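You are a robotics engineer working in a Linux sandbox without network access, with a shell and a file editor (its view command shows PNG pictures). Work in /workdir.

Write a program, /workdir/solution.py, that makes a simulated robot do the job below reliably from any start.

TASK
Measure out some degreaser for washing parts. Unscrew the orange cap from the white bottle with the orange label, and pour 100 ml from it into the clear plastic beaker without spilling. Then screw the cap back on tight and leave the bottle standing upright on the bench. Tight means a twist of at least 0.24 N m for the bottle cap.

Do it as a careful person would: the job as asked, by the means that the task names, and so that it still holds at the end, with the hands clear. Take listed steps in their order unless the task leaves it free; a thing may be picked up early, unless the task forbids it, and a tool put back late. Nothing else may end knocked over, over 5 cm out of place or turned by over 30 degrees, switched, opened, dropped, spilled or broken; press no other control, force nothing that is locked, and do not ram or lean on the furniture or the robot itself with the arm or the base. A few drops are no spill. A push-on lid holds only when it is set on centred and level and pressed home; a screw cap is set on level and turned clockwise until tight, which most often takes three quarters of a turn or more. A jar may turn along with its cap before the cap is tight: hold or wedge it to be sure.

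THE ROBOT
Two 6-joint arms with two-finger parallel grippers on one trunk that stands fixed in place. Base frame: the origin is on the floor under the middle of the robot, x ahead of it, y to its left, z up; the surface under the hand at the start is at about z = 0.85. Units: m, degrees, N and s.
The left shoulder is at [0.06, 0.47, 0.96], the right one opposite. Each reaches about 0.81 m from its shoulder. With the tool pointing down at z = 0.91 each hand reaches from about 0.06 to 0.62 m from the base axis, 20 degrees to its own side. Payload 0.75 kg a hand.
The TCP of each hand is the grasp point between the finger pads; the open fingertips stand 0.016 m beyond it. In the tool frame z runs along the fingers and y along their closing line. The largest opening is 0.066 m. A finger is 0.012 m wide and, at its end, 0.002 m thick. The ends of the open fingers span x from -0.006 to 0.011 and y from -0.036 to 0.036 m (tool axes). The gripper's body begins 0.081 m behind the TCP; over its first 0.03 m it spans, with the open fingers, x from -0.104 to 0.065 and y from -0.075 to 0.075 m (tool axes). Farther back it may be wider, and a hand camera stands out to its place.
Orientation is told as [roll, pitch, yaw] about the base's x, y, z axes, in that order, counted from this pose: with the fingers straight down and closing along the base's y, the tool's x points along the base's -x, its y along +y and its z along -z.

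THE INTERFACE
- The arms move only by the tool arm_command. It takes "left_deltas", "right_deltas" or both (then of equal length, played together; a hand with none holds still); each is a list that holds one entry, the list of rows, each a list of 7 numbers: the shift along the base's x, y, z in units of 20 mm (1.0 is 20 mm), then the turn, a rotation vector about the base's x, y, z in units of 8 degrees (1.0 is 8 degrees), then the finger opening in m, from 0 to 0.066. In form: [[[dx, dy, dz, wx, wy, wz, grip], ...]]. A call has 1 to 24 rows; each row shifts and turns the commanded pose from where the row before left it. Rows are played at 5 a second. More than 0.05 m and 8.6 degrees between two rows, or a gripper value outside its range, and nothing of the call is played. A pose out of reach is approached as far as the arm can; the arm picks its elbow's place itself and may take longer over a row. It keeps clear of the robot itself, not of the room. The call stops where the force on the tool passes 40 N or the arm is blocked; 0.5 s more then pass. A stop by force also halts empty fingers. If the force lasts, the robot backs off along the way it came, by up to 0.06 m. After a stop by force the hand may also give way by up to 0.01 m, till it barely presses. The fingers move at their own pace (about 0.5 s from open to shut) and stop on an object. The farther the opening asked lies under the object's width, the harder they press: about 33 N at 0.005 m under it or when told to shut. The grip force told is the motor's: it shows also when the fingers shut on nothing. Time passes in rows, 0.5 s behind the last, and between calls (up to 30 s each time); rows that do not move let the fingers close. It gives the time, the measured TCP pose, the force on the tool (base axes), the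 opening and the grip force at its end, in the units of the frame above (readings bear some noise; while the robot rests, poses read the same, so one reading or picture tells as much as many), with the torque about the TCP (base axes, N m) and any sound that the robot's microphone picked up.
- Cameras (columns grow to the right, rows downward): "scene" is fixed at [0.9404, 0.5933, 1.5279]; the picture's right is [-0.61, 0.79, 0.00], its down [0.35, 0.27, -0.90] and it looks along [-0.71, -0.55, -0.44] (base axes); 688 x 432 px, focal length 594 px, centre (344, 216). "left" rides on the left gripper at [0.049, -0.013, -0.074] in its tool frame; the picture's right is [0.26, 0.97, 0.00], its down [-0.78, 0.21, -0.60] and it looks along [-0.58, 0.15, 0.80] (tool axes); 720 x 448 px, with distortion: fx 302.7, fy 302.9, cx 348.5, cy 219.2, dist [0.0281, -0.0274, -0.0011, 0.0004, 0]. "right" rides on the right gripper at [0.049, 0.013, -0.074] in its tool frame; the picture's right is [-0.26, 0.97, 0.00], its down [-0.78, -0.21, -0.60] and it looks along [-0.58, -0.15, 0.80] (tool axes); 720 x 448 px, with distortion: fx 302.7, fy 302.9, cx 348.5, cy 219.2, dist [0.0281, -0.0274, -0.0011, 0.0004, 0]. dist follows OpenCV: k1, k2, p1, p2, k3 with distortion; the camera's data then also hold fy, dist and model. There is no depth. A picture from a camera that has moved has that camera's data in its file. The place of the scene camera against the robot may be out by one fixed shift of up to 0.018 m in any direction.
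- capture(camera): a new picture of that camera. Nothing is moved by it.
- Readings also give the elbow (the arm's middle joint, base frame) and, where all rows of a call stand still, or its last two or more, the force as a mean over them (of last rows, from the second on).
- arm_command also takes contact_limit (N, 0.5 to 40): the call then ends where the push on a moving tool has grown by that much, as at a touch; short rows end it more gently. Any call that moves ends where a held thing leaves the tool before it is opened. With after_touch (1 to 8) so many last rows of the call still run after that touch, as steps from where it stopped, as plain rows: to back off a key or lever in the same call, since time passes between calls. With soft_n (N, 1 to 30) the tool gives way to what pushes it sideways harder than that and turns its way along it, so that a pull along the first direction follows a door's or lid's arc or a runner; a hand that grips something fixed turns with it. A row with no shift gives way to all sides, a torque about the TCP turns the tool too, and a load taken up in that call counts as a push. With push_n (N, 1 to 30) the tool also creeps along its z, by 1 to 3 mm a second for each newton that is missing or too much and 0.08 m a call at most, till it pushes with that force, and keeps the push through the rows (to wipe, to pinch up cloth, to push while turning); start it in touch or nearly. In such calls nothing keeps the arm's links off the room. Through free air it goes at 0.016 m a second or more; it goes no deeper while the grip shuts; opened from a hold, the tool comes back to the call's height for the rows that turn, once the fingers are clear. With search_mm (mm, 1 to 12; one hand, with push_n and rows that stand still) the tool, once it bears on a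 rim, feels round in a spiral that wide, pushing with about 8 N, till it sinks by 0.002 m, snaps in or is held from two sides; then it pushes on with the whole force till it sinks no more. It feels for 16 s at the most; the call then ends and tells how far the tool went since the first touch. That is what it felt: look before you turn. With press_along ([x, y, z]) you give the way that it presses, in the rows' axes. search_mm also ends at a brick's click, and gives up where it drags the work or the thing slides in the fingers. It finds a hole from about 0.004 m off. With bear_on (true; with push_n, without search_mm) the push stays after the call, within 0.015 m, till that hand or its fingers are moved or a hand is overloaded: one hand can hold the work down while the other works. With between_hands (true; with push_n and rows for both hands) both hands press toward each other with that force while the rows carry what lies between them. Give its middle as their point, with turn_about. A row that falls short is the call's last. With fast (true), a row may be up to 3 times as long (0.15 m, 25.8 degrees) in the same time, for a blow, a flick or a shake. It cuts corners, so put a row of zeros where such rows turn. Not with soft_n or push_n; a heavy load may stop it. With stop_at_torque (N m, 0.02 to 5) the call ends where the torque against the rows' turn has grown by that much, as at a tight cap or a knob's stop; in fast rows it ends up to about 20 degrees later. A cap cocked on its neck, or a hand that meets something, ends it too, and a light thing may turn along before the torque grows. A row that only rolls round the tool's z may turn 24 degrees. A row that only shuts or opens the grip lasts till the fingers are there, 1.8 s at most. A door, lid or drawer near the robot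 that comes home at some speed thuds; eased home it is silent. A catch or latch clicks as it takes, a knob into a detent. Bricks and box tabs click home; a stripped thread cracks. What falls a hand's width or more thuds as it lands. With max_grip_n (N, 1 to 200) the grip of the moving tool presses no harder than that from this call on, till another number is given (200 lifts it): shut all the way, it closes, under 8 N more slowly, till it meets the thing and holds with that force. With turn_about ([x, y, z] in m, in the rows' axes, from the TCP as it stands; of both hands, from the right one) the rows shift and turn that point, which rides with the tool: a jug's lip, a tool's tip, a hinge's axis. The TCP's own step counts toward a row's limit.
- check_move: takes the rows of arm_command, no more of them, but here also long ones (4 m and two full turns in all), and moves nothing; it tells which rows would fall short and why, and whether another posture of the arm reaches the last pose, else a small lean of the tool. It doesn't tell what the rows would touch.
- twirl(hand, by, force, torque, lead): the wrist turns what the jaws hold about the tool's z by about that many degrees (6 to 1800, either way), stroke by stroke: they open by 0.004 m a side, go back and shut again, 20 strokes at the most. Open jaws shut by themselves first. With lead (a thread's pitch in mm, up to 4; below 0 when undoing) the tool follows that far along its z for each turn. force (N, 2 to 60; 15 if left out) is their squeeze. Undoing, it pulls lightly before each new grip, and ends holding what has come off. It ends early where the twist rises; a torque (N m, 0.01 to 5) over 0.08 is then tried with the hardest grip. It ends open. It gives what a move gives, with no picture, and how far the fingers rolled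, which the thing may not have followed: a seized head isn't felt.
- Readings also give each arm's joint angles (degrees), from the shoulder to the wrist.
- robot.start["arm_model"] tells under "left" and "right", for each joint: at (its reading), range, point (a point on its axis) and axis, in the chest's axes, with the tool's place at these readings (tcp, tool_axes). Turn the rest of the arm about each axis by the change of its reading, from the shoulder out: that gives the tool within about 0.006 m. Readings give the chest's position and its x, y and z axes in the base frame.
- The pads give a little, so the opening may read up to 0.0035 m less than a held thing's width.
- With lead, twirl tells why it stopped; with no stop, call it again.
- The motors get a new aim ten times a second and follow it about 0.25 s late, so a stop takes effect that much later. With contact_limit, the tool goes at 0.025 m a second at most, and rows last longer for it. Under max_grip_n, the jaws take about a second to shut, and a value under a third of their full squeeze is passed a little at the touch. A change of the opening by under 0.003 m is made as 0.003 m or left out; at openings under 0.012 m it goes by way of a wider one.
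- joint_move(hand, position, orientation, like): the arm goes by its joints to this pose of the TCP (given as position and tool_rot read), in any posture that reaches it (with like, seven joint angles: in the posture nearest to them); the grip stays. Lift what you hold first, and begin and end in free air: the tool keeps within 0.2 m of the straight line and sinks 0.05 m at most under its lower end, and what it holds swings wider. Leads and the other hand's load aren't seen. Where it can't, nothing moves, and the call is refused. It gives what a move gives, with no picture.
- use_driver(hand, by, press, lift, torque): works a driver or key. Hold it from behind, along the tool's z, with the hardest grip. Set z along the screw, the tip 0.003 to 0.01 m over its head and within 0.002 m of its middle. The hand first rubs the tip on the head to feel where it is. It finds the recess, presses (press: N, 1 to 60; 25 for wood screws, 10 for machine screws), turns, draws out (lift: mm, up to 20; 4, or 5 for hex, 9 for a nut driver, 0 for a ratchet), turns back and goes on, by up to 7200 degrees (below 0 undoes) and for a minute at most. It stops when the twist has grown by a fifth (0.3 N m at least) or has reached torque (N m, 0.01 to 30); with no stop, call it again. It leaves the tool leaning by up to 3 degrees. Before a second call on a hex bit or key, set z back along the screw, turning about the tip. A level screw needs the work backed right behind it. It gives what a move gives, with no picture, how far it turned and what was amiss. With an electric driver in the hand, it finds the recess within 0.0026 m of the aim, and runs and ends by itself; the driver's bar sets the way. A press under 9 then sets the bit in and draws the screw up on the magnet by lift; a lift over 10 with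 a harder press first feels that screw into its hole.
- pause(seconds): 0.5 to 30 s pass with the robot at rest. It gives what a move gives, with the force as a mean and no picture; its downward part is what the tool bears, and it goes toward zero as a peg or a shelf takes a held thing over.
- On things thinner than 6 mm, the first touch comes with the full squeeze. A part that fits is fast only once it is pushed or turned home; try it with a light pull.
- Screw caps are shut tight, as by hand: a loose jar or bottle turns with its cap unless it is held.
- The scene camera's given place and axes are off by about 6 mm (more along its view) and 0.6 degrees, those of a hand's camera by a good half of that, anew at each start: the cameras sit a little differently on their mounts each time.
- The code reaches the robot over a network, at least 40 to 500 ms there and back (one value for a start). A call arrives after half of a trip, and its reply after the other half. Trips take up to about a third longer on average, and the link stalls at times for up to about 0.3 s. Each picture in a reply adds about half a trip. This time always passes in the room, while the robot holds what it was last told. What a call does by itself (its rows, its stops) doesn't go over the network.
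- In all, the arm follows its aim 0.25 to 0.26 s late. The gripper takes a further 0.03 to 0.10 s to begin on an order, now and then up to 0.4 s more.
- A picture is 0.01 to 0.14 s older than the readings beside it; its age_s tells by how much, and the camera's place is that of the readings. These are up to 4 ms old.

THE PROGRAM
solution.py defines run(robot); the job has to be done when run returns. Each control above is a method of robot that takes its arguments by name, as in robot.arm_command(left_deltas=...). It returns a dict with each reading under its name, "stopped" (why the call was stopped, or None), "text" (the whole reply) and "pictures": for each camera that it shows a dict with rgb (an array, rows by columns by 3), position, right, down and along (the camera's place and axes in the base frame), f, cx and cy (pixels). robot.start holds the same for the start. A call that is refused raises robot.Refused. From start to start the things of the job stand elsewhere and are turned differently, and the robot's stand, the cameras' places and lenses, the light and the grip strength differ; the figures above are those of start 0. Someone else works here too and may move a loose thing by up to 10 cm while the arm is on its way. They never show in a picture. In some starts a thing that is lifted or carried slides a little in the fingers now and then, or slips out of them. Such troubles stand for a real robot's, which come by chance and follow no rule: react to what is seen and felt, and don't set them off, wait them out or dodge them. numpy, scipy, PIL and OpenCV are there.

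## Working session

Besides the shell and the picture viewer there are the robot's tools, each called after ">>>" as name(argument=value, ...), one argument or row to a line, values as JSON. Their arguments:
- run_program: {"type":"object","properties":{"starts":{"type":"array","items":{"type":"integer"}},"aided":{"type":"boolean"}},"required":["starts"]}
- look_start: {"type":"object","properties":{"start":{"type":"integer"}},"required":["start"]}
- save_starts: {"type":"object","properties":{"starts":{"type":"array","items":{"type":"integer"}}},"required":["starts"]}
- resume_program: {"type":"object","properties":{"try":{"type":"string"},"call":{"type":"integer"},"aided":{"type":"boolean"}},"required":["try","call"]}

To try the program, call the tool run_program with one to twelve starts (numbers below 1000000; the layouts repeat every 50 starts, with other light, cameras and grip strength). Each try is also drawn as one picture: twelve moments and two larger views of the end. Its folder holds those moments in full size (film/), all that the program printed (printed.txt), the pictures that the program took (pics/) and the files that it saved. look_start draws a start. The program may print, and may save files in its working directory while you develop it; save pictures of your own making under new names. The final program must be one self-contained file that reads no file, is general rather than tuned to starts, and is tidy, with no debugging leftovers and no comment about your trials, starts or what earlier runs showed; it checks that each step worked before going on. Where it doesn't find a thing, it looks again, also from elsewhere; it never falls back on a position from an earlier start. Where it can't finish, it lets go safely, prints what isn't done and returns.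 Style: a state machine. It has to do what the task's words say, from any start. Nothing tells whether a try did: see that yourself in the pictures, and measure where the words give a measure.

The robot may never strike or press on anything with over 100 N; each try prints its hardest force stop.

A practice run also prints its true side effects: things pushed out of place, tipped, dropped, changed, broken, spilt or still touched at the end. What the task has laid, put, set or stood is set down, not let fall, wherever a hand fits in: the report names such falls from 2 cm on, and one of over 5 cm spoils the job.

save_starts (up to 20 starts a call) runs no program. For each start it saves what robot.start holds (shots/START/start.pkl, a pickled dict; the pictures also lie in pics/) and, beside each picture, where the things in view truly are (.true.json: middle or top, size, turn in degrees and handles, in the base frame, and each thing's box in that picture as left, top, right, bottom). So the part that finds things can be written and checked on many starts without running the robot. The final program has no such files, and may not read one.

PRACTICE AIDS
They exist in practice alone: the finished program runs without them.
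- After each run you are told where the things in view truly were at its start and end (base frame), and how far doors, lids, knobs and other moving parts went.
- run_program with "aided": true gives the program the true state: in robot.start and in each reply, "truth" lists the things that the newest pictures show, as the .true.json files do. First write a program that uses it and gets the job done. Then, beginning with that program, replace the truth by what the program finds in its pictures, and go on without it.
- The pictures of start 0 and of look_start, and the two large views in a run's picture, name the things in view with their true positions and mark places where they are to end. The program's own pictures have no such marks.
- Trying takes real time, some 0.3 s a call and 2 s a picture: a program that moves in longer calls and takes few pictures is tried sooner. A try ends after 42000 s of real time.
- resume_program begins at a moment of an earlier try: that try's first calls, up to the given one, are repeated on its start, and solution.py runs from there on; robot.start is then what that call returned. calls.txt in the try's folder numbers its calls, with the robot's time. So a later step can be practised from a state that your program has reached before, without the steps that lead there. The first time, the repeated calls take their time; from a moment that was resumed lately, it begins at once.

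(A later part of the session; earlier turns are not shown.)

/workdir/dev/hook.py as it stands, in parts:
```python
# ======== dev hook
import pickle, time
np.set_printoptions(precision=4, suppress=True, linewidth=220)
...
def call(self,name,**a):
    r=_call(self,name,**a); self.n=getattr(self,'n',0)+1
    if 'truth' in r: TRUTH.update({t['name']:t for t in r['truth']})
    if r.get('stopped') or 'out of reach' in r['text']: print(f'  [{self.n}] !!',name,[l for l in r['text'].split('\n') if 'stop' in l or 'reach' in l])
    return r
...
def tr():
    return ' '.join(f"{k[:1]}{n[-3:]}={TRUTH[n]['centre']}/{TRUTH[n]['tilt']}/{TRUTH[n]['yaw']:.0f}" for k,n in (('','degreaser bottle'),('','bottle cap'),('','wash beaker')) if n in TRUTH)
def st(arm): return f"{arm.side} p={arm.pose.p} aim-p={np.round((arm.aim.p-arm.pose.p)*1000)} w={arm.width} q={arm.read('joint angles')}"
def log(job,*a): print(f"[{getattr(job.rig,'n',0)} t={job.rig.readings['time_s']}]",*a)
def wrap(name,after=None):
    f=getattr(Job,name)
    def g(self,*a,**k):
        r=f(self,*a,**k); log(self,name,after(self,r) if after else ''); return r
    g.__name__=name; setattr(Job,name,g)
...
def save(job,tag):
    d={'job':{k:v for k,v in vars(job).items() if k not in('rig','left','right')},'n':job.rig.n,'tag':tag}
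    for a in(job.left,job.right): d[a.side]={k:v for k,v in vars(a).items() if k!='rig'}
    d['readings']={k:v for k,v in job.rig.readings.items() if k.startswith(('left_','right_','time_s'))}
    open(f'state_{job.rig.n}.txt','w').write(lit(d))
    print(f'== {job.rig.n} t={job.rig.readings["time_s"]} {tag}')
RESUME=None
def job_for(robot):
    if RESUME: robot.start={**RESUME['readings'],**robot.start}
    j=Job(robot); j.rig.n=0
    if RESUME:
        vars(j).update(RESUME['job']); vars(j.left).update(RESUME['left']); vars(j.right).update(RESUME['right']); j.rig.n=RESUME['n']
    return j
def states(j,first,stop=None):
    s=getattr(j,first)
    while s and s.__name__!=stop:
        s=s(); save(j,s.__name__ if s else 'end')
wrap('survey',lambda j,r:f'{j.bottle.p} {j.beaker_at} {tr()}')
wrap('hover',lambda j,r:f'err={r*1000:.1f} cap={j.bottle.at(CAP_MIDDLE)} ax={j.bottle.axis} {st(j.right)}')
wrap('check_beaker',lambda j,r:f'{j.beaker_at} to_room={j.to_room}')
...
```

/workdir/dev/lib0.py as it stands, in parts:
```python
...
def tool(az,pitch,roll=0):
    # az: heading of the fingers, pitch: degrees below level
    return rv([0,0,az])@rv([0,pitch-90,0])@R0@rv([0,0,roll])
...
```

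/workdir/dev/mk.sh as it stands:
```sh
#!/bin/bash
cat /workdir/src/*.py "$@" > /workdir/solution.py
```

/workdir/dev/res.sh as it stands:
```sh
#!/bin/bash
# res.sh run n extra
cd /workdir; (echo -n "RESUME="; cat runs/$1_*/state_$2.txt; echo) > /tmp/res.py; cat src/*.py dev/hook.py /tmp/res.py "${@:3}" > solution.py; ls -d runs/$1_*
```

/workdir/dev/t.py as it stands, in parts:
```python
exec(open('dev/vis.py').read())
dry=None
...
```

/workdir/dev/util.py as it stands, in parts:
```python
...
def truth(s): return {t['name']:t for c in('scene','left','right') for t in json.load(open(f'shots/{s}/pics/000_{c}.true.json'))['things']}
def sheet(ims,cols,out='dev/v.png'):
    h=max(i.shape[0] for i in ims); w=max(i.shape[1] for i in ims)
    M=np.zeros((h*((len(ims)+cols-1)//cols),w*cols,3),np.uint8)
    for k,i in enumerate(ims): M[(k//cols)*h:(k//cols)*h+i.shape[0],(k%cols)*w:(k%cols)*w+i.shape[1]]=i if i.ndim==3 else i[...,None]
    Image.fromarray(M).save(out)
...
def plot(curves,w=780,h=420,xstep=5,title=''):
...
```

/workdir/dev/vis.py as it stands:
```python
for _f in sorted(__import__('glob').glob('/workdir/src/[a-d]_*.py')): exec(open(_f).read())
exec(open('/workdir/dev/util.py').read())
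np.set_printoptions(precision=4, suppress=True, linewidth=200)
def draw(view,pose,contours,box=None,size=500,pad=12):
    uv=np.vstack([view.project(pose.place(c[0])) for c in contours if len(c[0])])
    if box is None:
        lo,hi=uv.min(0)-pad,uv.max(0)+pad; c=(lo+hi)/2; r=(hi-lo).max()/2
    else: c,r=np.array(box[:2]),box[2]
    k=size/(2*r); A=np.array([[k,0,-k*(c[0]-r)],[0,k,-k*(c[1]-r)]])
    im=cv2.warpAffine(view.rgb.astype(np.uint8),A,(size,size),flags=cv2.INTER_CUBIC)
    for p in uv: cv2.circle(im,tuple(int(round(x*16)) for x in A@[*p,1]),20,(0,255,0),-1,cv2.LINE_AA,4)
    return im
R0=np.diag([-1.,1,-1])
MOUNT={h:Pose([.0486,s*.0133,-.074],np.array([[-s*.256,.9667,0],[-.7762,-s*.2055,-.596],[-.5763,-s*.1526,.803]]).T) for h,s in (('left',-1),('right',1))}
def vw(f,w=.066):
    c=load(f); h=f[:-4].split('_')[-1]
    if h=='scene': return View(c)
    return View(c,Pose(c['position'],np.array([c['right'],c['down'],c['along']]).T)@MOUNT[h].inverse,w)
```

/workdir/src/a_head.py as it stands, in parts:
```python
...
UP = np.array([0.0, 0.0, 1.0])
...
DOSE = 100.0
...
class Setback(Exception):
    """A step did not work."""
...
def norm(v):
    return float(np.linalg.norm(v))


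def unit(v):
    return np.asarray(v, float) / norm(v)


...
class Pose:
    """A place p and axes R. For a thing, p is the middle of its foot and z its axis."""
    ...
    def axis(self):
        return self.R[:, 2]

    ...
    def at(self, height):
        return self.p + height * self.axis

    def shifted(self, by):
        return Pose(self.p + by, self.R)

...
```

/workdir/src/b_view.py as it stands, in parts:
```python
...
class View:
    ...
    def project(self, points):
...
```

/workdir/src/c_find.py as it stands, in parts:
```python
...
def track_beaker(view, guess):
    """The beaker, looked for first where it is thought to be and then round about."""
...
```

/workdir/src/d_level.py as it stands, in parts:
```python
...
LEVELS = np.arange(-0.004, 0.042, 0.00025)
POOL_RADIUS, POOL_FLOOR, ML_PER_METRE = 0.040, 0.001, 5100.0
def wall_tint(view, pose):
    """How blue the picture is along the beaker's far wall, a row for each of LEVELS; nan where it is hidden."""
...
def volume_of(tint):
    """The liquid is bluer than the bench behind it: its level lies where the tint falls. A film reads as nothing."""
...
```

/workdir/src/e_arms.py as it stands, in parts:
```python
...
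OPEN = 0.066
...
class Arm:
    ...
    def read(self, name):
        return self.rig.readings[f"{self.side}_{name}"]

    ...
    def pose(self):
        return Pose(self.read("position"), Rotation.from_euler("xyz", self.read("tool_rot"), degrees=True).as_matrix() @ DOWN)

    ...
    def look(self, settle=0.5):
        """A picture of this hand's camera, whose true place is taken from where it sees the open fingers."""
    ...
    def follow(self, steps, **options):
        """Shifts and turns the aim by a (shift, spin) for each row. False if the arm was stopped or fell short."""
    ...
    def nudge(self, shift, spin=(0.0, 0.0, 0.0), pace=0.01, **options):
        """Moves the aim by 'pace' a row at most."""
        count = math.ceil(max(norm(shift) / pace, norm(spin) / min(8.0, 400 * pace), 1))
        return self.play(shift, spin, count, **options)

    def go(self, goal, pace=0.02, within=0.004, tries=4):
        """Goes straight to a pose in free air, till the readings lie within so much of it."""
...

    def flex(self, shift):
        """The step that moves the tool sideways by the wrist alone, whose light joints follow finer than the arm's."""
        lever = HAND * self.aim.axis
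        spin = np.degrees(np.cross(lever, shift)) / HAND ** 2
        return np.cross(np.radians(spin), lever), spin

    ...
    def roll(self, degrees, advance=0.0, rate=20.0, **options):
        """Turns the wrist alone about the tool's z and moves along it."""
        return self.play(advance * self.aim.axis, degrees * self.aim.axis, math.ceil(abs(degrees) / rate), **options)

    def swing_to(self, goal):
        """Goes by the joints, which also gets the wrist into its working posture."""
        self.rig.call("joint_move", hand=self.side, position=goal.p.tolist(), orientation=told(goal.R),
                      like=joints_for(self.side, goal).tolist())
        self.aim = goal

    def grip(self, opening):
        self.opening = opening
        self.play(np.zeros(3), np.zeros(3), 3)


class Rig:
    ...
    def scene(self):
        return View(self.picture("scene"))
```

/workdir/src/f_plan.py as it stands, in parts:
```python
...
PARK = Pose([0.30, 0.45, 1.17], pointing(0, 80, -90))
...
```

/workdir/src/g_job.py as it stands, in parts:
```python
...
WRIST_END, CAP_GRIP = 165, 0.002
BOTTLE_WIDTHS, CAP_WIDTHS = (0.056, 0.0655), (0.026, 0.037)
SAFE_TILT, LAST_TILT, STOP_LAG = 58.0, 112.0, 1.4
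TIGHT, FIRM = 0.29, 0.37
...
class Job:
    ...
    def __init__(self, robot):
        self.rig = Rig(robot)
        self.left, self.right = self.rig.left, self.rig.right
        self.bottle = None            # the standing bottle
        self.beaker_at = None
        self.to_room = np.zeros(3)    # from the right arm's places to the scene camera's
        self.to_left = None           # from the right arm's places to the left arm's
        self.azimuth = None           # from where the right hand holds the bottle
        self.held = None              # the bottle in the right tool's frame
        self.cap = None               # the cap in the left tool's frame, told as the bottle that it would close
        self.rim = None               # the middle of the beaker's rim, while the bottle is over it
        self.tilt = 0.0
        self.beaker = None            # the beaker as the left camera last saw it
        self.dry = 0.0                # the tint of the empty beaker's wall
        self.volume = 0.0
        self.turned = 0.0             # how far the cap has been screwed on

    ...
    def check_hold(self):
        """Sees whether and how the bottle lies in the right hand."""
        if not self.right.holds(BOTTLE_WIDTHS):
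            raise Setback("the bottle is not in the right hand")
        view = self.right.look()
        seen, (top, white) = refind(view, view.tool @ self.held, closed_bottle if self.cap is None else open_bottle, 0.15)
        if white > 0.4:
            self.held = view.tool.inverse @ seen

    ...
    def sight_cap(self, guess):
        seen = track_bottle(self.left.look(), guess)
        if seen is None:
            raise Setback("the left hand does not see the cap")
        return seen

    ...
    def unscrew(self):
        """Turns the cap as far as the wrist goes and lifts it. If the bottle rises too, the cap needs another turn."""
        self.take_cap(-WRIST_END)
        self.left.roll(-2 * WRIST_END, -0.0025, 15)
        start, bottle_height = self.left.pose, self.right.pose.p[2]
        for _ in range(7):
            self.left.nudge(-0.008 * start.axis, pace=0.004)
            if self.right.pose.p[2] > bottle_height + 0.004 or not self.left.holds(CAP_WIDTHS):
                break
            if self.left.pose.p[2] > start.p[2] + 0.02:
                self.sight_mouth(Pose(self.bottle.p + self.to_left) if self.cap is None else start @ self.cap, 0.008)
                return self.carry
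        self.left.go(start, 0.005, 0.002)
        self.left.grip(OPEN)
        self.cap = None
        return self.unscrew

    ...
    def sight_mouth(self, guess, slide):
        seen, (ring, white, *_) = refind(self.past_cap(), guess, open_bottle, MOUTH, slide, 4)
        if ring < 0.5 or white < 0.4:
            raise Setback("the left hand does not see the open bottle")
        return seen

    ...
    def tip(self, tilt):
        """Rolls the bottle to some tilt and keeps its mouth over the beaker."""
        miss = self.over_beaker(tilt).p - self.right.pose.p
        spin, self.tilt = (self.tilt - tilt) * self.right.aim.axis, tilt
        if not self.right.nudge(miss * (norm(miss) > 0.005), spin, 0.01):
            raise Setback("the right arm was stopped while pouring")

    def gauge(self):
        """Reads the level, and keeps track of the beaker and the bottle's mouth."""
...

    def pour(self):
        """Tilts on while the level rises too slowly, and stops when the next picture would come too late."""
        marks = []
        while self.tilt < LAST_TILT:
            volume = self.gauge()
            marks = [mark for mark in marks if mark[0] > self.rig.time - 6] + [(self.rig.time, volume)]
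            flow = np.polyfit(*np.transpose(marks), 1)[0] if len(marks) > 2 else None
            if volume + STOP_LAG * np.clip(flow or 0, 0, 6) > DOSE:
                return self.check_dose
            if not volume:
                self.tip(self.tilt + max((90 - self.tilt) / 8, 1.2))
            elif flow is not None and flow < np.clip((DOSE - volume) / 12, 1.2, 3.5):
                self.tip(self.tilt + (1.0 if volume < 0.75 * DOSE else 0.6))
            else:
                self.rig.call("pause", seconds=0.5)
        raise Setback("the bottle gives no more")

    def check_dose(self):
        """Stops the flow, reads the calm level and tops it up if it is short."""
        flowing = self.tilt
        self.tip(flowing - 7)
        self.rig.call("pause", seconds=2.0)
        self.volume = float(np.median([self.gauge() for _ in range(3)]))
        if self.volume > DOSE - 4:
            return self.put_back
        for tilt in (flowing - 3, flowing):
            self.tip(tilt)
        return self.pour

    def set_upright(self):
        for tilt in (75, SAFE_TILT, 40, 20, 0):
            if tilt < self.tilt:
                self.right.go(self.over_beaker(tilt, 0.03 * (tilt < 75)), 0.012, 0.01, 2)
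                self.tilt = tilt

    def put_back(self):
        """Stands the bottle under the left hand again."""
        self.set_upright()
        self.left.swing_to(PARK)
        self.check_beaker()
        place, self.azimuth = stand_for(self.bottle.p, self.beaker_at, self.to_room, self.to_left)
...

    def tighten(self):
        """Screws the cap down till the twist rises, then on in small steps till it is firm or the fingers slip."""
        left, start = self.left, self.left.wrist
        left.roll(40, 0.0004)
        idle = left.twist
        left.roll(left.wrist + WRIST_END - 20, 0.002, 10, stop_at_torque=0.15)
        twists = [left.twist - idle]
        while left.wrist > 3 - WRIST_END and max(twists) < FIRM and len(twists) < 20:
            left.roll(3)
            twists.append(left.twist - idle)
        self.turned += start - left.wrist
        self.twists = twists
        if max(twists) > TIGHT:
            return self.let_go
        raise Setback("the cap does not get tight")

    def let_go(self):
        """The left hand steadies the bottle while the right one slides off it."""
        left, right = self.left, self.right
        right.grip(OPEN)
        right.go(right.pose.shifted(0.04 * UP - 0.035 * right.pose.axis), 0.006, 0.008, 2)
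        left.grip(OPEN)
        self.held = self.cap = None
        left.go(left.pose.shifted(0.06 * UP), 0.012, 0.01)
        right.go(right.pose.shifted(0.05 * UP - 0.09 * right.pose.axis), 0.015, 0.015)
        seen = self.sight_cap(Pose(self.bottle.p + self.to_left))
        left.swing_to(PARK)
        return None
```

View /workdir/runs/036_start0/film.png

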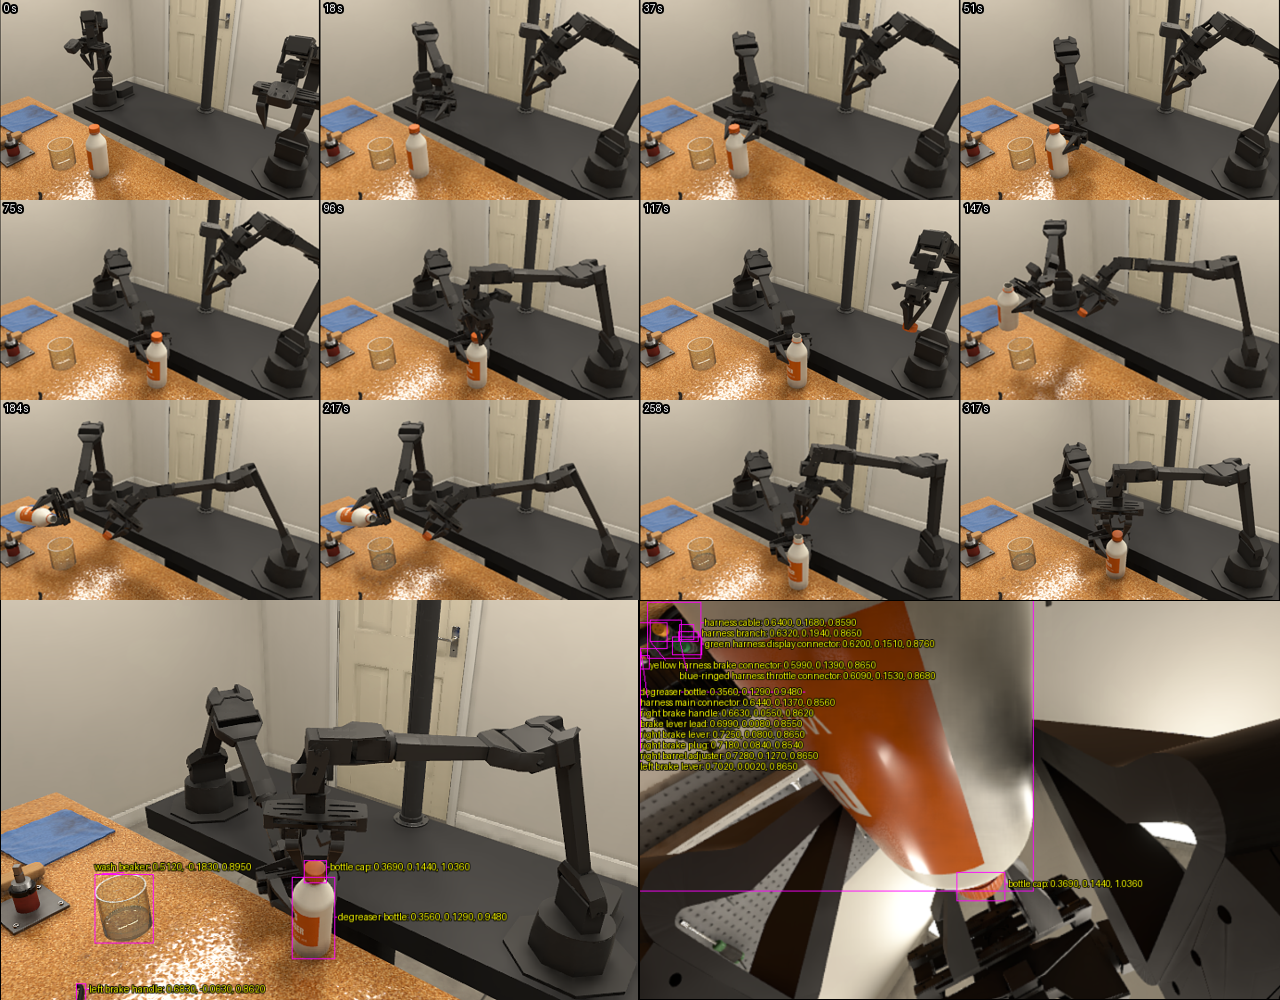

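```bash
cd /workdir
cat > dev/e9.py <<'E'
def run(robot):
    j=job_for(robot); L,R=j.left,j.right
    def show(t):
        j.rig.scene(); log(j,t,'R',R.pose.p,np.round((R.aim.p-R.pose.p)*1000),R.width,R.read('grip_force'),R.read('ft_force'),'L',L.pose.p,np.round((L.aim.p-L.pose.p)*1000),tr()[:36])
    show('start'); R.grip(OPEN); show('open')
    for k in range(9):
        ok=R.nudge(.008*UP,pace=.004); show(k)
        if not ok or R.pose.p[2]>1.0: break
    R.look(); L.look()
E
dev/res.sh 036 228 dev/e9.py
```

```text
runs/036_start0
```

>>> resume_program(
  try="036_start0",
  call=228,
  aided=true,
)

```text
start 0: the program ran to its end; ended at 332 s after 25 calls; force stops 0; side effects: degreaser/cap is still touched; picture: runs/037_start0/film.png
truly, at the start (base frame, m): degreaser bottle middle [0.462, -0.044, 0.944], turned 11.0 degrees; wash beaker middle [0.512, -0.183, 0.895], turned -12.0 degrees; bottle cap middle [0.462, -0.044, 1.033], turned 11.0 degrees; test lead plug middle [0.591, 0.516, 0.855], turned 96.0 degrees; lock ring middle [0.6, -0.38, 0.9], turned -90.0 degrees
truly, at the end (base frame, m): degreaser bottle middle [0.375, 0.152, 0.944], turned 48.0 degrees; wash beaker middle [0.512, -0.183, 0.895], turned -12.0 degrees; bottle cap middle [0.375, 0.152, 1.034], turned 112.0 degrees; yellow harness brake connector middle [0.599, 0.139, 0.865], turned -60.0 degrees; wiring harness middle [0.595, 0.189, 0.857], turned 163.0 degrees; blue-ringed harness throttle connector middle [0.609, 0.153, 0.868], turned -80.0 degrees; yellow-ringed harness brake connector middle [0.607, 0.178, 0.864], turned -121.0 degrees; green harness display connector middle [0.62, 0.151, 0.876], turned -59.0 degrees; harness branch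 middle [0.629, 0.199, 0.869]; harness branch middle [0.632, 0.194, 0.865]; harness branch middle [0.633, 0.197, 0.858]; harness cable middle [0.64, 0.168, 0.859]; harness branch middle [0.639, 0.19, 0.859]; harness main connector middle [0.644, 0.137, 0.856], turned 56.0 degrees; right brake handle middle [0.663, 0.055, 0.862], turned to -0.0 degrees (shut 0.0, open 22.0); right brake lever middle [0.725, 0.08, 0.865], turned -90.0 degrees
truly, parts that move: left brake handle turns from 0 (shut) to 22 (open) degrees: -0 at the start, -0 to -0 on the way, -0 at the end; right brake handle turns from 0 (shut) to 22 (open) degrees: -0 at the start, -0 to -0 on the way, -0 at the end
[229 t=310.4] start R [0.3451 0.1638 0.9562] [3. 0. 5.] 0.064 28.6 [-1.2, -1.8, 0.5] L [0.3779 0.1589 1.0469] [0. 0. 0.] tle=[0.375, 0.153, 0.944]/0/50 cap=[
[231 t=312.3] open R [0.3452 0.1638 0.9562] [3. 0. 5.] 0.0659 0.2 [-2.7, -2.2, 1.8] L [0.3778 0.1588 1.047 ] [0. 0. 0.] tle=[0.375, 0.152, 0.944]/0/48 cap=[
[233 t=314.2] 0 R [0.3454 0.1639 0.9559] [ 2.  0. 14.] 0.0659 0.0 [1.0, 2.0, -5.1] L [0.3779 0.1589 1.0469] [0. 0. 0.] tle=[0.375, 0.152, 0.944]/0/48 cap=[
[235 t=315.9] 1 R [0.3457 0.1643 0.9558] [ 2. -0. 22.] 0.0659 0.1 [4.4, 10.2, -9.5] L [0.3779 0.159  1.047 ] [0. 0. 0.] tle=[0.375, 0.152, 0.944]/0/48 cap=[
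[237 t=317.6] 2 R [0.346  0.1644 0.956 ] [ 2. -0. 29.] 0.0659 0.1 [4.2, 11.0, -11.6] L [0.3779 0.159  1.047 ] [0. 0. 0.] tle=[0.375, 0.152, 0.944]/0/48 cap=[
[239 t=319.4] 3 R [0.3462 0.1644 0.9561] [ 2. -0. 37.] 0.0659 0.4 [7.2, 17.4, -14.4] L [0.3779 0.159  1.047 ] [0. 0. 0.] tle=[0.375, 0.152, 0.944]/0/48 cap=[
[241 t=321.2] 4 R [0.3464 0.1644 0.9572] [ 1. -0. 44.] 0.0659 0.1 [7.0, 16.7, -17.8] L [0.3779 0.159  1.0471] [ 0.  0. -0.] tle=[0.375, 0.152, 0.944]/0/48 cap=[
[243 t=322.9] 5 R [0.3469 0.1644 0.9652] [ 1. -0. 44.] 0.0659 0.1 [1.9, 4.9, -15.7] L [0.3779 0.1588 1.0472] [ 0.  0. -0.] tle=[0.375, 0.152, 0.944]/0/48 cap=[
[245 t=324.6] 6 R [0.3474 0.1644 0.9716] [ 0. -0. 46.] 0.0659 0.6 [0.9, 2.8, -15.2] L [0.3778 0.1587 1.0473] [ 0.  0. -0.] tle=[0.375, 0.152, 0.944]/0/48 cap=[
[247 t=326.3] 7 R [0.3476 0.1643 0.9775] [ 0. -0. 48.] 0.0659 0.4 [1.9, 3.4, -16.3] L [0.3778 0.1586 1.0473] [ 0.  0. -0.] tle=[0.375, 0.152, 0.944]/1/48 cap=[
[249 t=328.0] 8 R [0.3477 0.1642 0.9894] [ 0. -0. 44.] 0.0659 0.3 [-0.3, -1.3, -15.1] L [0.3777 0.1585 1.0474] [ 0.  1. -0.] tle=[0.375, 0.152, 0.944]/1/48 cap=[
```

```bash
cd /workdir; cat > dev/lv.py <<'E'
import sys
exec(open('dev/vis.py').read())
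def upright(v,b,size=260,half=.058):
    c=b.at(.042); s=unit(c-v.eye); side=unit(np.cross(s,b.axis)); up=np.cross(side,s)
    g=np.linspace(-half,half,size); X,Y=np.meshgrid(g,-g)
    uv=v.project(c+X[...,None]*side+Y[...,None]*up).astype(np.float32)
    return cv2.remap(v.rgb,uv,None,cv2.INTER_CUBIC).clip(0,255).astype(np.uint8)
def pours(run):
    out=[];b=None
    for f in sorted(glob.glob(f'runs/{run}_*/pics/*left.png')):
        v=vw(f,.032)
        if not(.95<v.eye[2]<1.08 and v.tool.axis[2]>-.93): continue
        b=track_beaker(v,b or Pose([.45,-.12,.85]))
        if b is not None and norm(b.p-v.eye)<.345: out.append((f,v,b))
    return out
if __name__=='__main__':
    P=pours(sys.argv[1]); dry=wall_tint(*P[0][1:]); ims=[];C=[];C2=[]
    for f,v,b in P[-12:]:
        t=wall_tint(v,b); im=upright(v,b); a,c=volume_of(t-dry),volume_of(t)
        cv2.putText(im,f'{f[-12:-9]} {a:.0f} {c:.0f}',(4,16),0,.5,(0,255,0),1); ims.append(im)
        C.append(((LEVELS-POOL_FLOOR)*ML_PER_METRE,np.nanmedian(t-dry,1),f[-12:-9])); C2.append((C[-1][0],np.nanmedian(t,1)))
    sheet(ims,6); top=np.array(Image.open('dev/v.png'))
    sheet([top,np.hstack([plot(C,xstep=20),plot(C2,xstep=20)])],1)
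E
python dev/lv.py 036
```

```text
(no output)
```

View /workdir/dev/v.png

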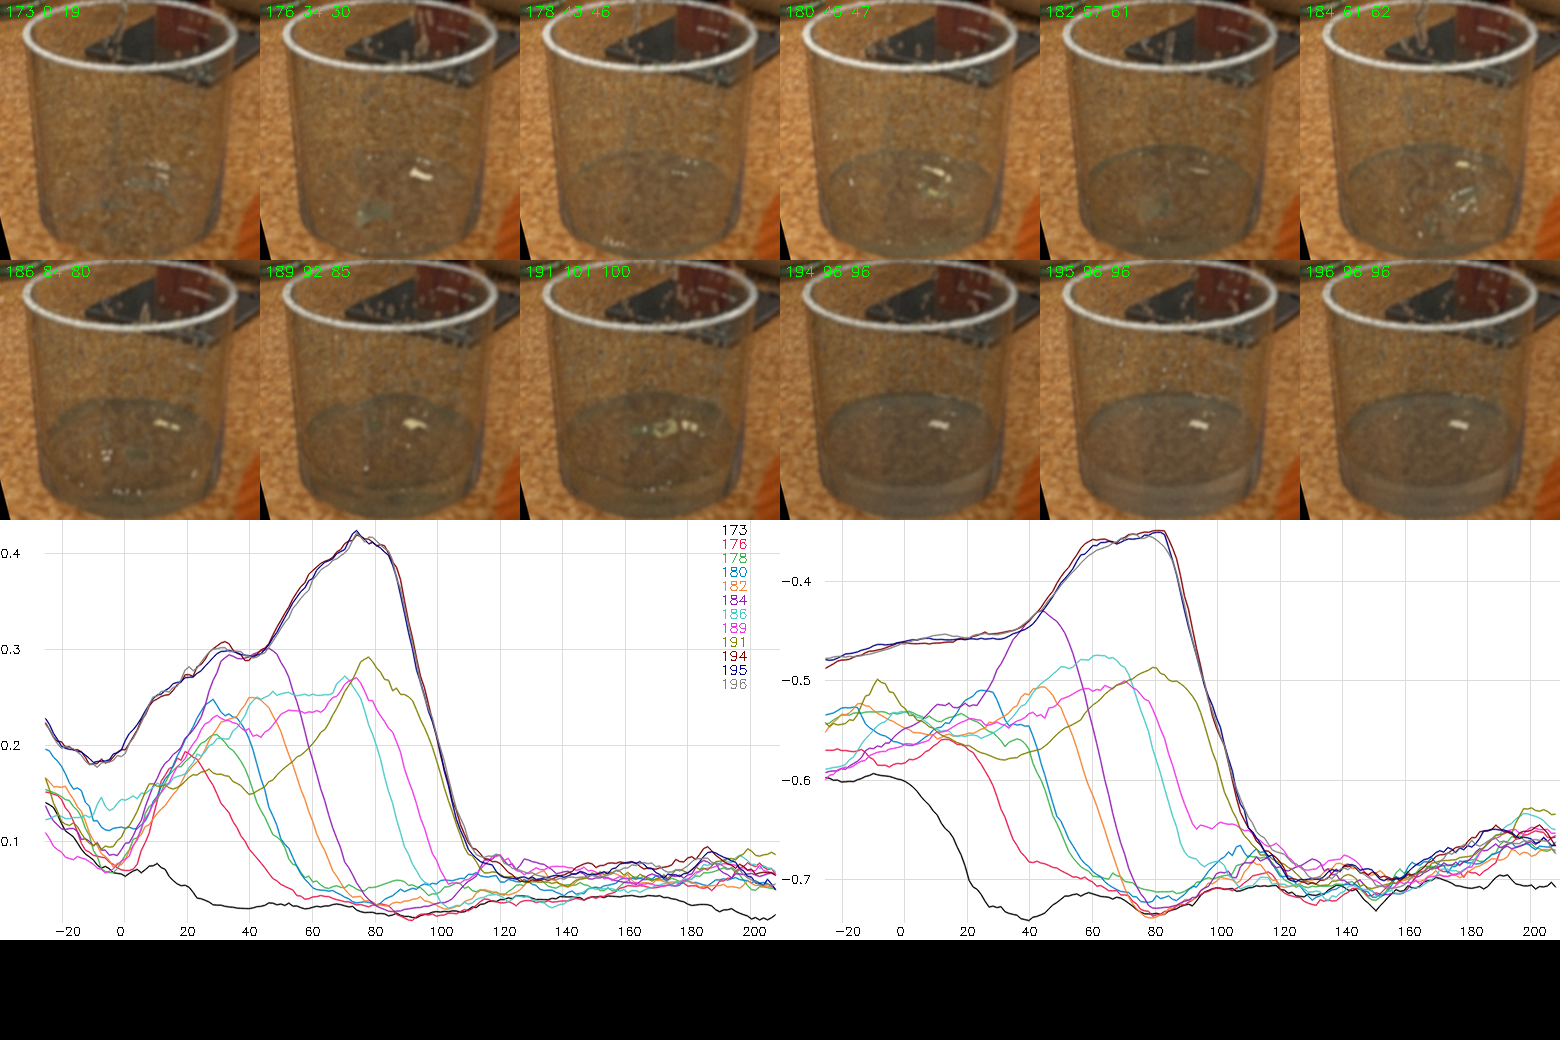

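```bash
cd /workdir; python - <<'E'
p='src/g_job.py'; s=open(p).read()
a,b=s.index("    def pour(self):"),s.index("    def set_upright(self):")
s=s[:a]+'''    def pour(self):
        """Tilts on while the level rises too slowly. The stream makes waves, so it is stopped well short of the dose."""
        marks = []
        while self.tilt < LAST_TILT:
            volume = self.gauge()
            marks = [mark for mark in marks[-4:] if mark[1]] + [(self.rig.time, volume)]
            if len(marks) > 2:
                times, volumes = np.transpose(marks)
                self.flow, volume = np.polyfit(times - self.rig.time, volumes, 1)
            if volume + STOP_LAG * np.clip(self.flow, 2, 7) > DOSE - 10:
                self.right.roll(PULSE, rate=2.5)
                self.tilt -= PULSE
                return self.top_up
            if not volume:
                self.tip(self.tilt + max((90 - self.tilt) / 8, 1.2))
            elif len(marks) > 2 and self.flow < 3:
                self.tip(self.tilt + 0.7)
            else:
                self.rig.call("pause", seconds=0.5)
        raise Setback("the bottle gives no more")

    def top_up(self):
        """Reads the calm level and adds what is missing in short pulses."""
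        flow, before, seconds = max(self.flow, 3.5) * 1.3, None, 0.0
        for _ in range(12):
            self.rig.call("pause", seconds=2.0)
            if self.gauge() > DOSE - 2:
                self.dosed = True
                return self.put_back
            if before is not None:
                flow = max((self.volume - before) / seconds, 0.6 * flow, 1.5)
                if flow < 2:
                    self.tip(self.tilt + 0.6)
                    flow += 1
            rows = int(np.clip(5 * (DOSE - self.volume) / flow - 2, 0, 14))
            before, seconds = self.volume, (rows + 2) / 5
            spins = [-PULSE / 5] * 5 + [0] * rows + [PULSE / 5] * 5
            if not self.right.follow([(np.zeros(3), spin * self.right.aim.axis) for spin in spins]):
                raise Setback("the right arm was stopped while pouring")
        raise Setback("the level does not reach the dose")

'''+s[b:]
s=s.replace("SAFE_TILT, LAST_TILT, STOP_LAG = 58.0, 112.0, 1.4","SAFE_TILT, LAST_TILT, PULSE, STOP_LAG = 58.0, 112.0, 5.0, 1.8")
s=s.replace("        self.volume = 0.0\n","        self.volume, self.flow = 0.0, 0.0\n        self.opened = self.dosed = False\n")
s=s.replace("closed_bottle if self.cap is None else open_bottle","open_bottle if self.opened else closed_bottle")
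s=s.replace('''                self.sight_mouth(Pose(self.bottle.p + self.to_left) if self.cap is None else start @ self.cap, 0.008)
''','''                self.opened = True
                self.sight_mouth(start @ self.cap, 0.008)
''')
a=s.index("    def tighten(self):")
s=s[:a]+'''    def tighten(self):
        """Screws the cap down till the twist rises, then on in small steps till it is firm or the fingers slip."""
        left, start = self.left, self.left.wrist
        left.roll(40, 0.0004)
        idle = left.twist
        if left.roll(160, 0.0015, 14, stop_at_torque=0.2):
            left.roll(left.wrist + WRIST_END - 12, 0.0008, 2.5, stop_at_torque=0.12)
        twists = [left.twist - idle]
        while left.wrist > -WRIST_END - 5 and twists[-1] < FIRM and len(twists) < 16:
            left.roll(1.5)
            twists.append(left.twist - idle)
        self.turned += start - left.wrist
        self.twists = [idle] + twists
        if twists[-1] > TIGHT:
            self.opened = False
            return self.let_go
        raise Setback("the cap does not get tight")

    def let_go(self):
        """The open right fingers still rub on the bottle, so the left hand holds it down while they slide off upward."""
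        left, right = self.left, self.right
        right.grip(OPEN)
        right.rise(0.038)
        left.grip(OPEN)
        self.held = self.cap = None
        left.go(left.pose.shifted(0.06 * UP), 0.012, 0.01)
        right.rise(0.025)
        right.go(right.pose.shifted(0.03 * UP - 0.1 * right.pose.axis), 0.015, 0.03, 1)
        seen = self.sight_cap(Pose(self.bottle.p + self.to_left))
        left.swing_to(PARK)
        return None
'''
open(p,'w').write(s)
p='src/e_arms.py'; s=open(p).read()
s=s.replace('''    def flex(self''','''    def rise(self, height):
        """Goes straight up. The aim has to lead by some centimetres before the shoulder's friction gives."""
        goal = self.pose.p[2] + height
        while self.pose.p[2] < goal - 0.003:
            lead = self.aim.p[2] - self.pose.p[2]
            if lead > 0.075 or not self.nudge(np.clip(goal - self.pose.p[2], 0.006, 0.02) * UP, pace=0.005):
                raise Setback(f"the {self.side} hand does not rise")

    def flex(self''')
open(p,'w').write(s)
p='dev/hook.py'; s=open(p).read()
s=s.replace("wrap('hover'","0 and wrap('hover'").replace("""    print(f'== {job.rig.n}""","""    if tag: print(f'== {job.rig.n}""")
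s=s.replace("import pickle, time","import pickle, time, builtins\n_log=open('log.txt','w')\ndef print(*a): builtins.print(*a,file=_log,flush=True)")
open(p,'w').write(s)
E
cat > dev/e8.py <<'E'
def run(robot):
    j=job_for(robot)
    try: states(j,RESUME['tag'] if RESUME else 'survey'); builtins.print('done',round(j.volume,1),np.round(j.twists,2),round(j.turned))
    except Setback as e:
        j.rig.scene(); j.left.look(); j.right.look(); log(j,'SETBACK',e,st(j.left),st(j.right),tr()); builtins.print('SETBACK',j.rig.n,e)
E
dev/mk.sh dev/hook.py dev/e8.py
```

```text
(no output)
```

>>> run_program(
  starts=[1,2,3,4],
  aided=true,
)

```text
start 1: the program ran to its end; ended at 17 s after 12 calls; force stops 0; side effects: none; picture: runs/038_start1/film.png
truly, at the start (base frame, m): degreaser bottle middle [0.439, 0.112, 0.944], turned -83.0 degrees; wash beaker middle [0.409, -0.107, 0.895], turned -31.0 degrees; bottle cap middle [0.439, 0.112, 1.033], turned -83.0 degrees; microfibre cloth middle [0.38, -0.562, 0.853], its own corners [[0.27, -0.467, 0.854], [0.285, -0.669, 0.853], [0.489, -0.657, 0.855], [0.476, -0.452, 0.856]], 100% lying open; nail brush middle [0.52, -0.42, 0.867], turned -5.0 degrees; lock ring middle [0.55, -0.33, 0.9], turned -90.0 degrees; yellow harness brake connector middle [0.549, 0.189, 0.865], turned -60.0 degrees; blue-ringed harness throttle connector middle [0.559, 0.203, 0.868], turned -80.0 degrees; green harness display connector middle [0.57, 0.201, 0.876], turned -59.0 degrees; yellow-ringed harness brake connector middle [0.557, 0.228, 0.864], turned -121.0 degrees; wiring harness middle [0.545, 0.239, 0.857], turned 163.0 degrees; sponge middle [0.48, -0.73, 0.866]; harness branch middle [0.579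, 0.249, 0.869]; harness branch middle [0.582, 0.244, 0.865]; harness cable middle [0.59, 0.219, 0.859]; harness branch middle [0.583, 0.247, 0.858]
truly, at the end (base frame, m): degreaser bottle middle [0.439, 0.112, 0.944], turned -83.0 degrees; wash beaker middle [0.409, -0.107, 0.895], turned -31.0 degrees; bottle cap middle [0.439, 0.112, 1.033], turned -83.0 degrees; left brake handle middle [0.633, -0.012, 0.862], turned to -0.0 degrees (shut 0.0, open 22.0); lock ring middle [0.55, -0.33, 0.9], turned -90.0 degrees; yellow harness brake connector middle [0.549, 0.189, 0.865], turned -60.0 degrees; right brake handle middle [0.613, 0.106, 0.862], turned to -0.0 degrees (shut 0.0, open 22.0); left brake lever middle [0.652, 0.052, 0.865], turned -90.0 degrees; blue-ringed harness throttle connector middle [0.559, 0.203, 0.868], turned -80.0 degrees; brake lever lead middle [0.649, 0.058, 0.855]; green harness display connector middle [0.57, 0.201, 0.876], turned -59.0 degrees; yellow-ringed harness brake connector middle [0.557, 0.228, 0.864], turned -121.0 degrees; harness main connector middle [0.594, 0.188, 0.856], turned 56.0 degrees; left brake plug middle [0.668, 0.076, 0.854], turned 26.0 degrees; wiring harness middle [0.545, 0.239, 0.857], turned 163.0 degrees; harness cable middle [0.59, 0.219, 0.859]
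truly, parts that move: left brake handle turns from 0 (shut) to 22 (open) degrees: -0 at the start, -0 to -0 on the way, -0 at the end; right brake handle turns from 0 (shut) to 22 (open) degrees: -0 at the start, -0 to -0 on the way, -0 at the end
SETBACK 12 the right hand does not see the bottle

start 2: the program ran to its end; ended at 449 s after 310 calls; force stops 0; side effects: spilled 5 ml or g; something was spilt; picture: runs/038_start2/film.png
truly, at the start (base frame, m): degreaser bottle middle [0.408, 0.056, 0.944], turned -26.0 degrees; wash beaker middle [0.473, -0.075, 0.895], turned -170.0 degrees; bottle cap middle [0.408, 0.056, 1.033], turned -26.0 degrees; yellow harness brake connector middle [0.599, 0.189, 0.865], turned -60.0 degrees; blue-ringed harness throttle connector middle [0.609, 0.203, 0.868], turned -80.0 degrees; green harness display connector middle [0.62, 0.201, 0.876], turned -59.0 degrees; yellow-ringed harness brake connector middle [0.607, 0.228, 0.864], turned -121.0 degrees; wiring harness middle [0.595, 0.239, 0.857], turned 163.0 degrees; harness branch middle [0.629, 0.249, 0.869]; harness branch middle [0.632, 0.244, 0.865]; harness branch middle [0.633, 0.247, 0.858]; harness cable middle [0.64, 0.218, 0.859]
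truly, at the end (base frame, m): degreaser bottle middle [0.387, 0.142, 0.944], turned 5.0 degrees; wash beaker middle [0.473, -0.075, 0.895], turned -170.0 degrees; bottle cap middle [0.387, 0.142, 1.034], turned 64.0 degrees; green harness display connector middle [0.62, 0.201, 0.876], turned -59.0 degrees; right brake handle middle [0.663, 0.105, 0.862], turned to -0.0 degrees (shut 0.0, open 22.0); harness branch middle [0.629, 0.249, 0.869]; harness cable middle [0.64, 0.218, 0.859]; harness branch middle [0.632, 0.244, 0.865]; harness branch middle [0.633, 0.247, 0.858]; harness branch middle [0.639, 0.24, 0.859]; left brake handle middle [0.683, -0.013, 0.862], turned to -0.0 degrees (shut 0.0, open 22.0); brake lever lead middle [0.699, 0.058, 0.855]; left brake lever middle [0.702, 0.052, 0.865], turned -90.0 degrees; test lead plug middle [0.591, 0.566, 0.855], turned 96.0 degrees; left brake plug middle [0.718, 0.076, 0.854], turned 26.0 degrees; right brake lever middle [0.725, 0.13, 0.865], turned -90.0 degrees
truly, parts that move: left brake handle turns from 0 (shut) to 22 (open) degrees: -0 at the start, -0 to -0 on the way, -0 at the end; right brake handle turns from 0 (shut) to 22 (open) degrees: -0 at the start, -0 to -0 on the way, -0 at the end; right barrel adjuster turns from 0 (shut) to 1800 (open) degrees: 0 at the start, 0 to 0 on the way, 0 at the end
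done 98.7 [ 0.07 -0.13  0.19  0.25  0.31  0.35  0.35  0.37  0.39] 262

start 3: the program ran to its end; ended at 158 s after 123 calls; force stops 0; side effects: degreaser tipped; degreaser is still touched; degreaser/cap is still touched; picture: runs/038_start3/film.png
truly, at the start (base frame, m): degreaser bottle middle [0.497, 0.041, 0.944], turned -64.0 degrees; wash beaker middle [0.523, -0.265, 0.895], turned -128.0 degrees; bottle cap middle [0.497, 0.041, 1.033], turned -64.0 degrees; handlebar display middle [0.483, 0.9, 0.865], turned -90.0 degrees
truly, at the end (base frame, m): degreaser bottle middle [0.519, -0.343, 1.073], turned -118.0 degrees; wash beaker middle [0.523, -0.265, 0.895], turned -128.0 degrees; bottle cap middle [0.401, -0.043, 1.062], turned 10.0 degrees; lock ring middle [0.65, -0.33, 0.9], turned -90.0 degrees; nail brush middle [0.62, -0.42, 0.867], turned -5.0 degrees; microfibre cloth middle [0.48, -0.562, 0.853], its own corners [[0.37, -0.467, 0.854], [0.384, -0.669, 0.853], [0.588, -0.657, 0.855], [0.575, -0.452, 0.856]], 100% lying open; charging plug middle [0.73, -0.553, 0.856], turned 97.0 degrees; tin lid middle [0.85, -0.33, 0.876], turned -80.0 degrees; left brake handle middle [0.733, -0.013, 0.862], turned to -0.0 degrees (shut 0.0, open 22.0); yellow harness brake connector middle [0.649, 0.189, 0.865], turned -60.0 degrees; grease tin middle [0.85, -0.33, 0.864], turned -80.0 degrees; bike battery middle [0.865, -0.46, 0.895], turned -90.0 degrees; right brake handle middle [0.713, 0.105, 0.862], turned to -0.0 degrees (shut 0.0, open 22.0); green harness display connector middle [0.67, 0.201, 0.876], turned -59.0 degrees; left brake lever middle [0.752, 0.052, 0.865], turned -90.0 degrees; brake lever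 lead middle [0.749, 0.058, 0.855]
truly, parts that move: left brake handle turns from 0 (shut) to 22 (open) degrees: -0 at the start, -0 to -0 on the way, -0 at the end; right brake handle turns from 0 (shut) to 22 (open) degrees: -0 at the start, -0 to -0 on the way, -0 at the end
SETBACK 123 the left hand does not see the bottle's mouth

start 4: the program ran to its end; ended at 268 s after 223 calls; force stops 0; side effects: none; picture: runs/038_start4/film.png
truly, at the start (base frame, m): degreaser bottle middle [0.351, 0.096, 0.944], turned 88.0 degrees; wash beaker middle [0.319, -0.14, 0.895], turned 11.0 degrees; bottle cap middle [0.351, 0.096, 1.033], turned 88.0 degrees; microfibre cloth middle [0.38, -0.612, 0.853], its own corners [[0.27, -0.517, 0.854], [0.285, -0.719, 0.853], [0.489, -0.707, 0.855], [0.476, -0.502, 0.856]], 100% lying open; nail brush middle [0.52, -0.47, 0.867], turned -5.0 degrees; lock ring middle [0.55, -0.38, 0.9], turned -90.0 degrees; yellow harness brake connector middle [0.549, 0.139, 0.865], turned -60.0 degrees; blue-ringed harness throttle connector middle [0.559, 0.153, 0.868], turned -80.0 degrees; yellow-ringed harness brake connector middle [0.557, 0.178, 0.864], turned -121.0 degrees; green harness display connector middle [0.57, 0.151, 0.876], turned -59.0 degrees; wiring harness middle [0.545, 0.189, 0.857], turned 163.0 degrees; harness branch middle [0.579, 0.199, 0.869]; harness branch middle [0.582, 0.194, 0.865]; harness branch middle [0.583, 0.197, 0.858]; harness branch middle [0.589, 0.19, 0.859]; harness cable middle [0.59, 0.169, 0.859]
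truly, at the end (base frame, m): degreaser bottle middle [0.352, 0.113, 0.944], turned 87.0 degrees; wash beaker middle [0.319, -0.14, 0.895], turned 10.0 degrees; bottle cap middle [0.352, 0.113, 1.034], turned 156.0 degrees; yellow harness brake connector middle [0.549, 0.139, 0.865], turned -60.0 degrees; green harness display connector middle [0.57, 0.151, 0.876], turned -59.0 degrees; yellow-ringed harness brake connector middle [0.557, 0.178, 0.864], turned -121.0 degrees; wiring harness middle [0.545, 0.189, 0.857], turned 163.0 degrees; right brake handle middle [0.613, 0.056, 0.862], turned to -0.0 degrees (shut 0.0, open 22.0); harness main connector middle [0.594, 0.138, 0.856], turned 56.0 degrees; harness branch middle [0.579, 0.199, 0.869]; harness cable middle [0.59, 0.169, 0.859]; harness branch middle [0.582, 0.194, 0.865]; harness branch middle [0.583, 0.197, 0.858]; harness branch middle [0.589, 0.19, 0.859]; left brake handle middle [0.633, -0.062, 0.862], turned to -0.0 degrees (shut 0.0, open 22.0); brake lever lead middle [0.649, 0.008, 0.855]
truly, parts that move: right brake handle turns from 0 (shut) to 22 (open) degrees: -0 at the start, -0 to -0 on the way, -0 at the end; left brake handle turns from 0 (shut) to 22 (open) degrees: -0 at the start, -0 to -0 on the way, -0 at the end
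done 98.8 [ 0.04 -0.23  0.17  0.26  0.3   0.33  0.37  0.33  0.4 ] 263
```

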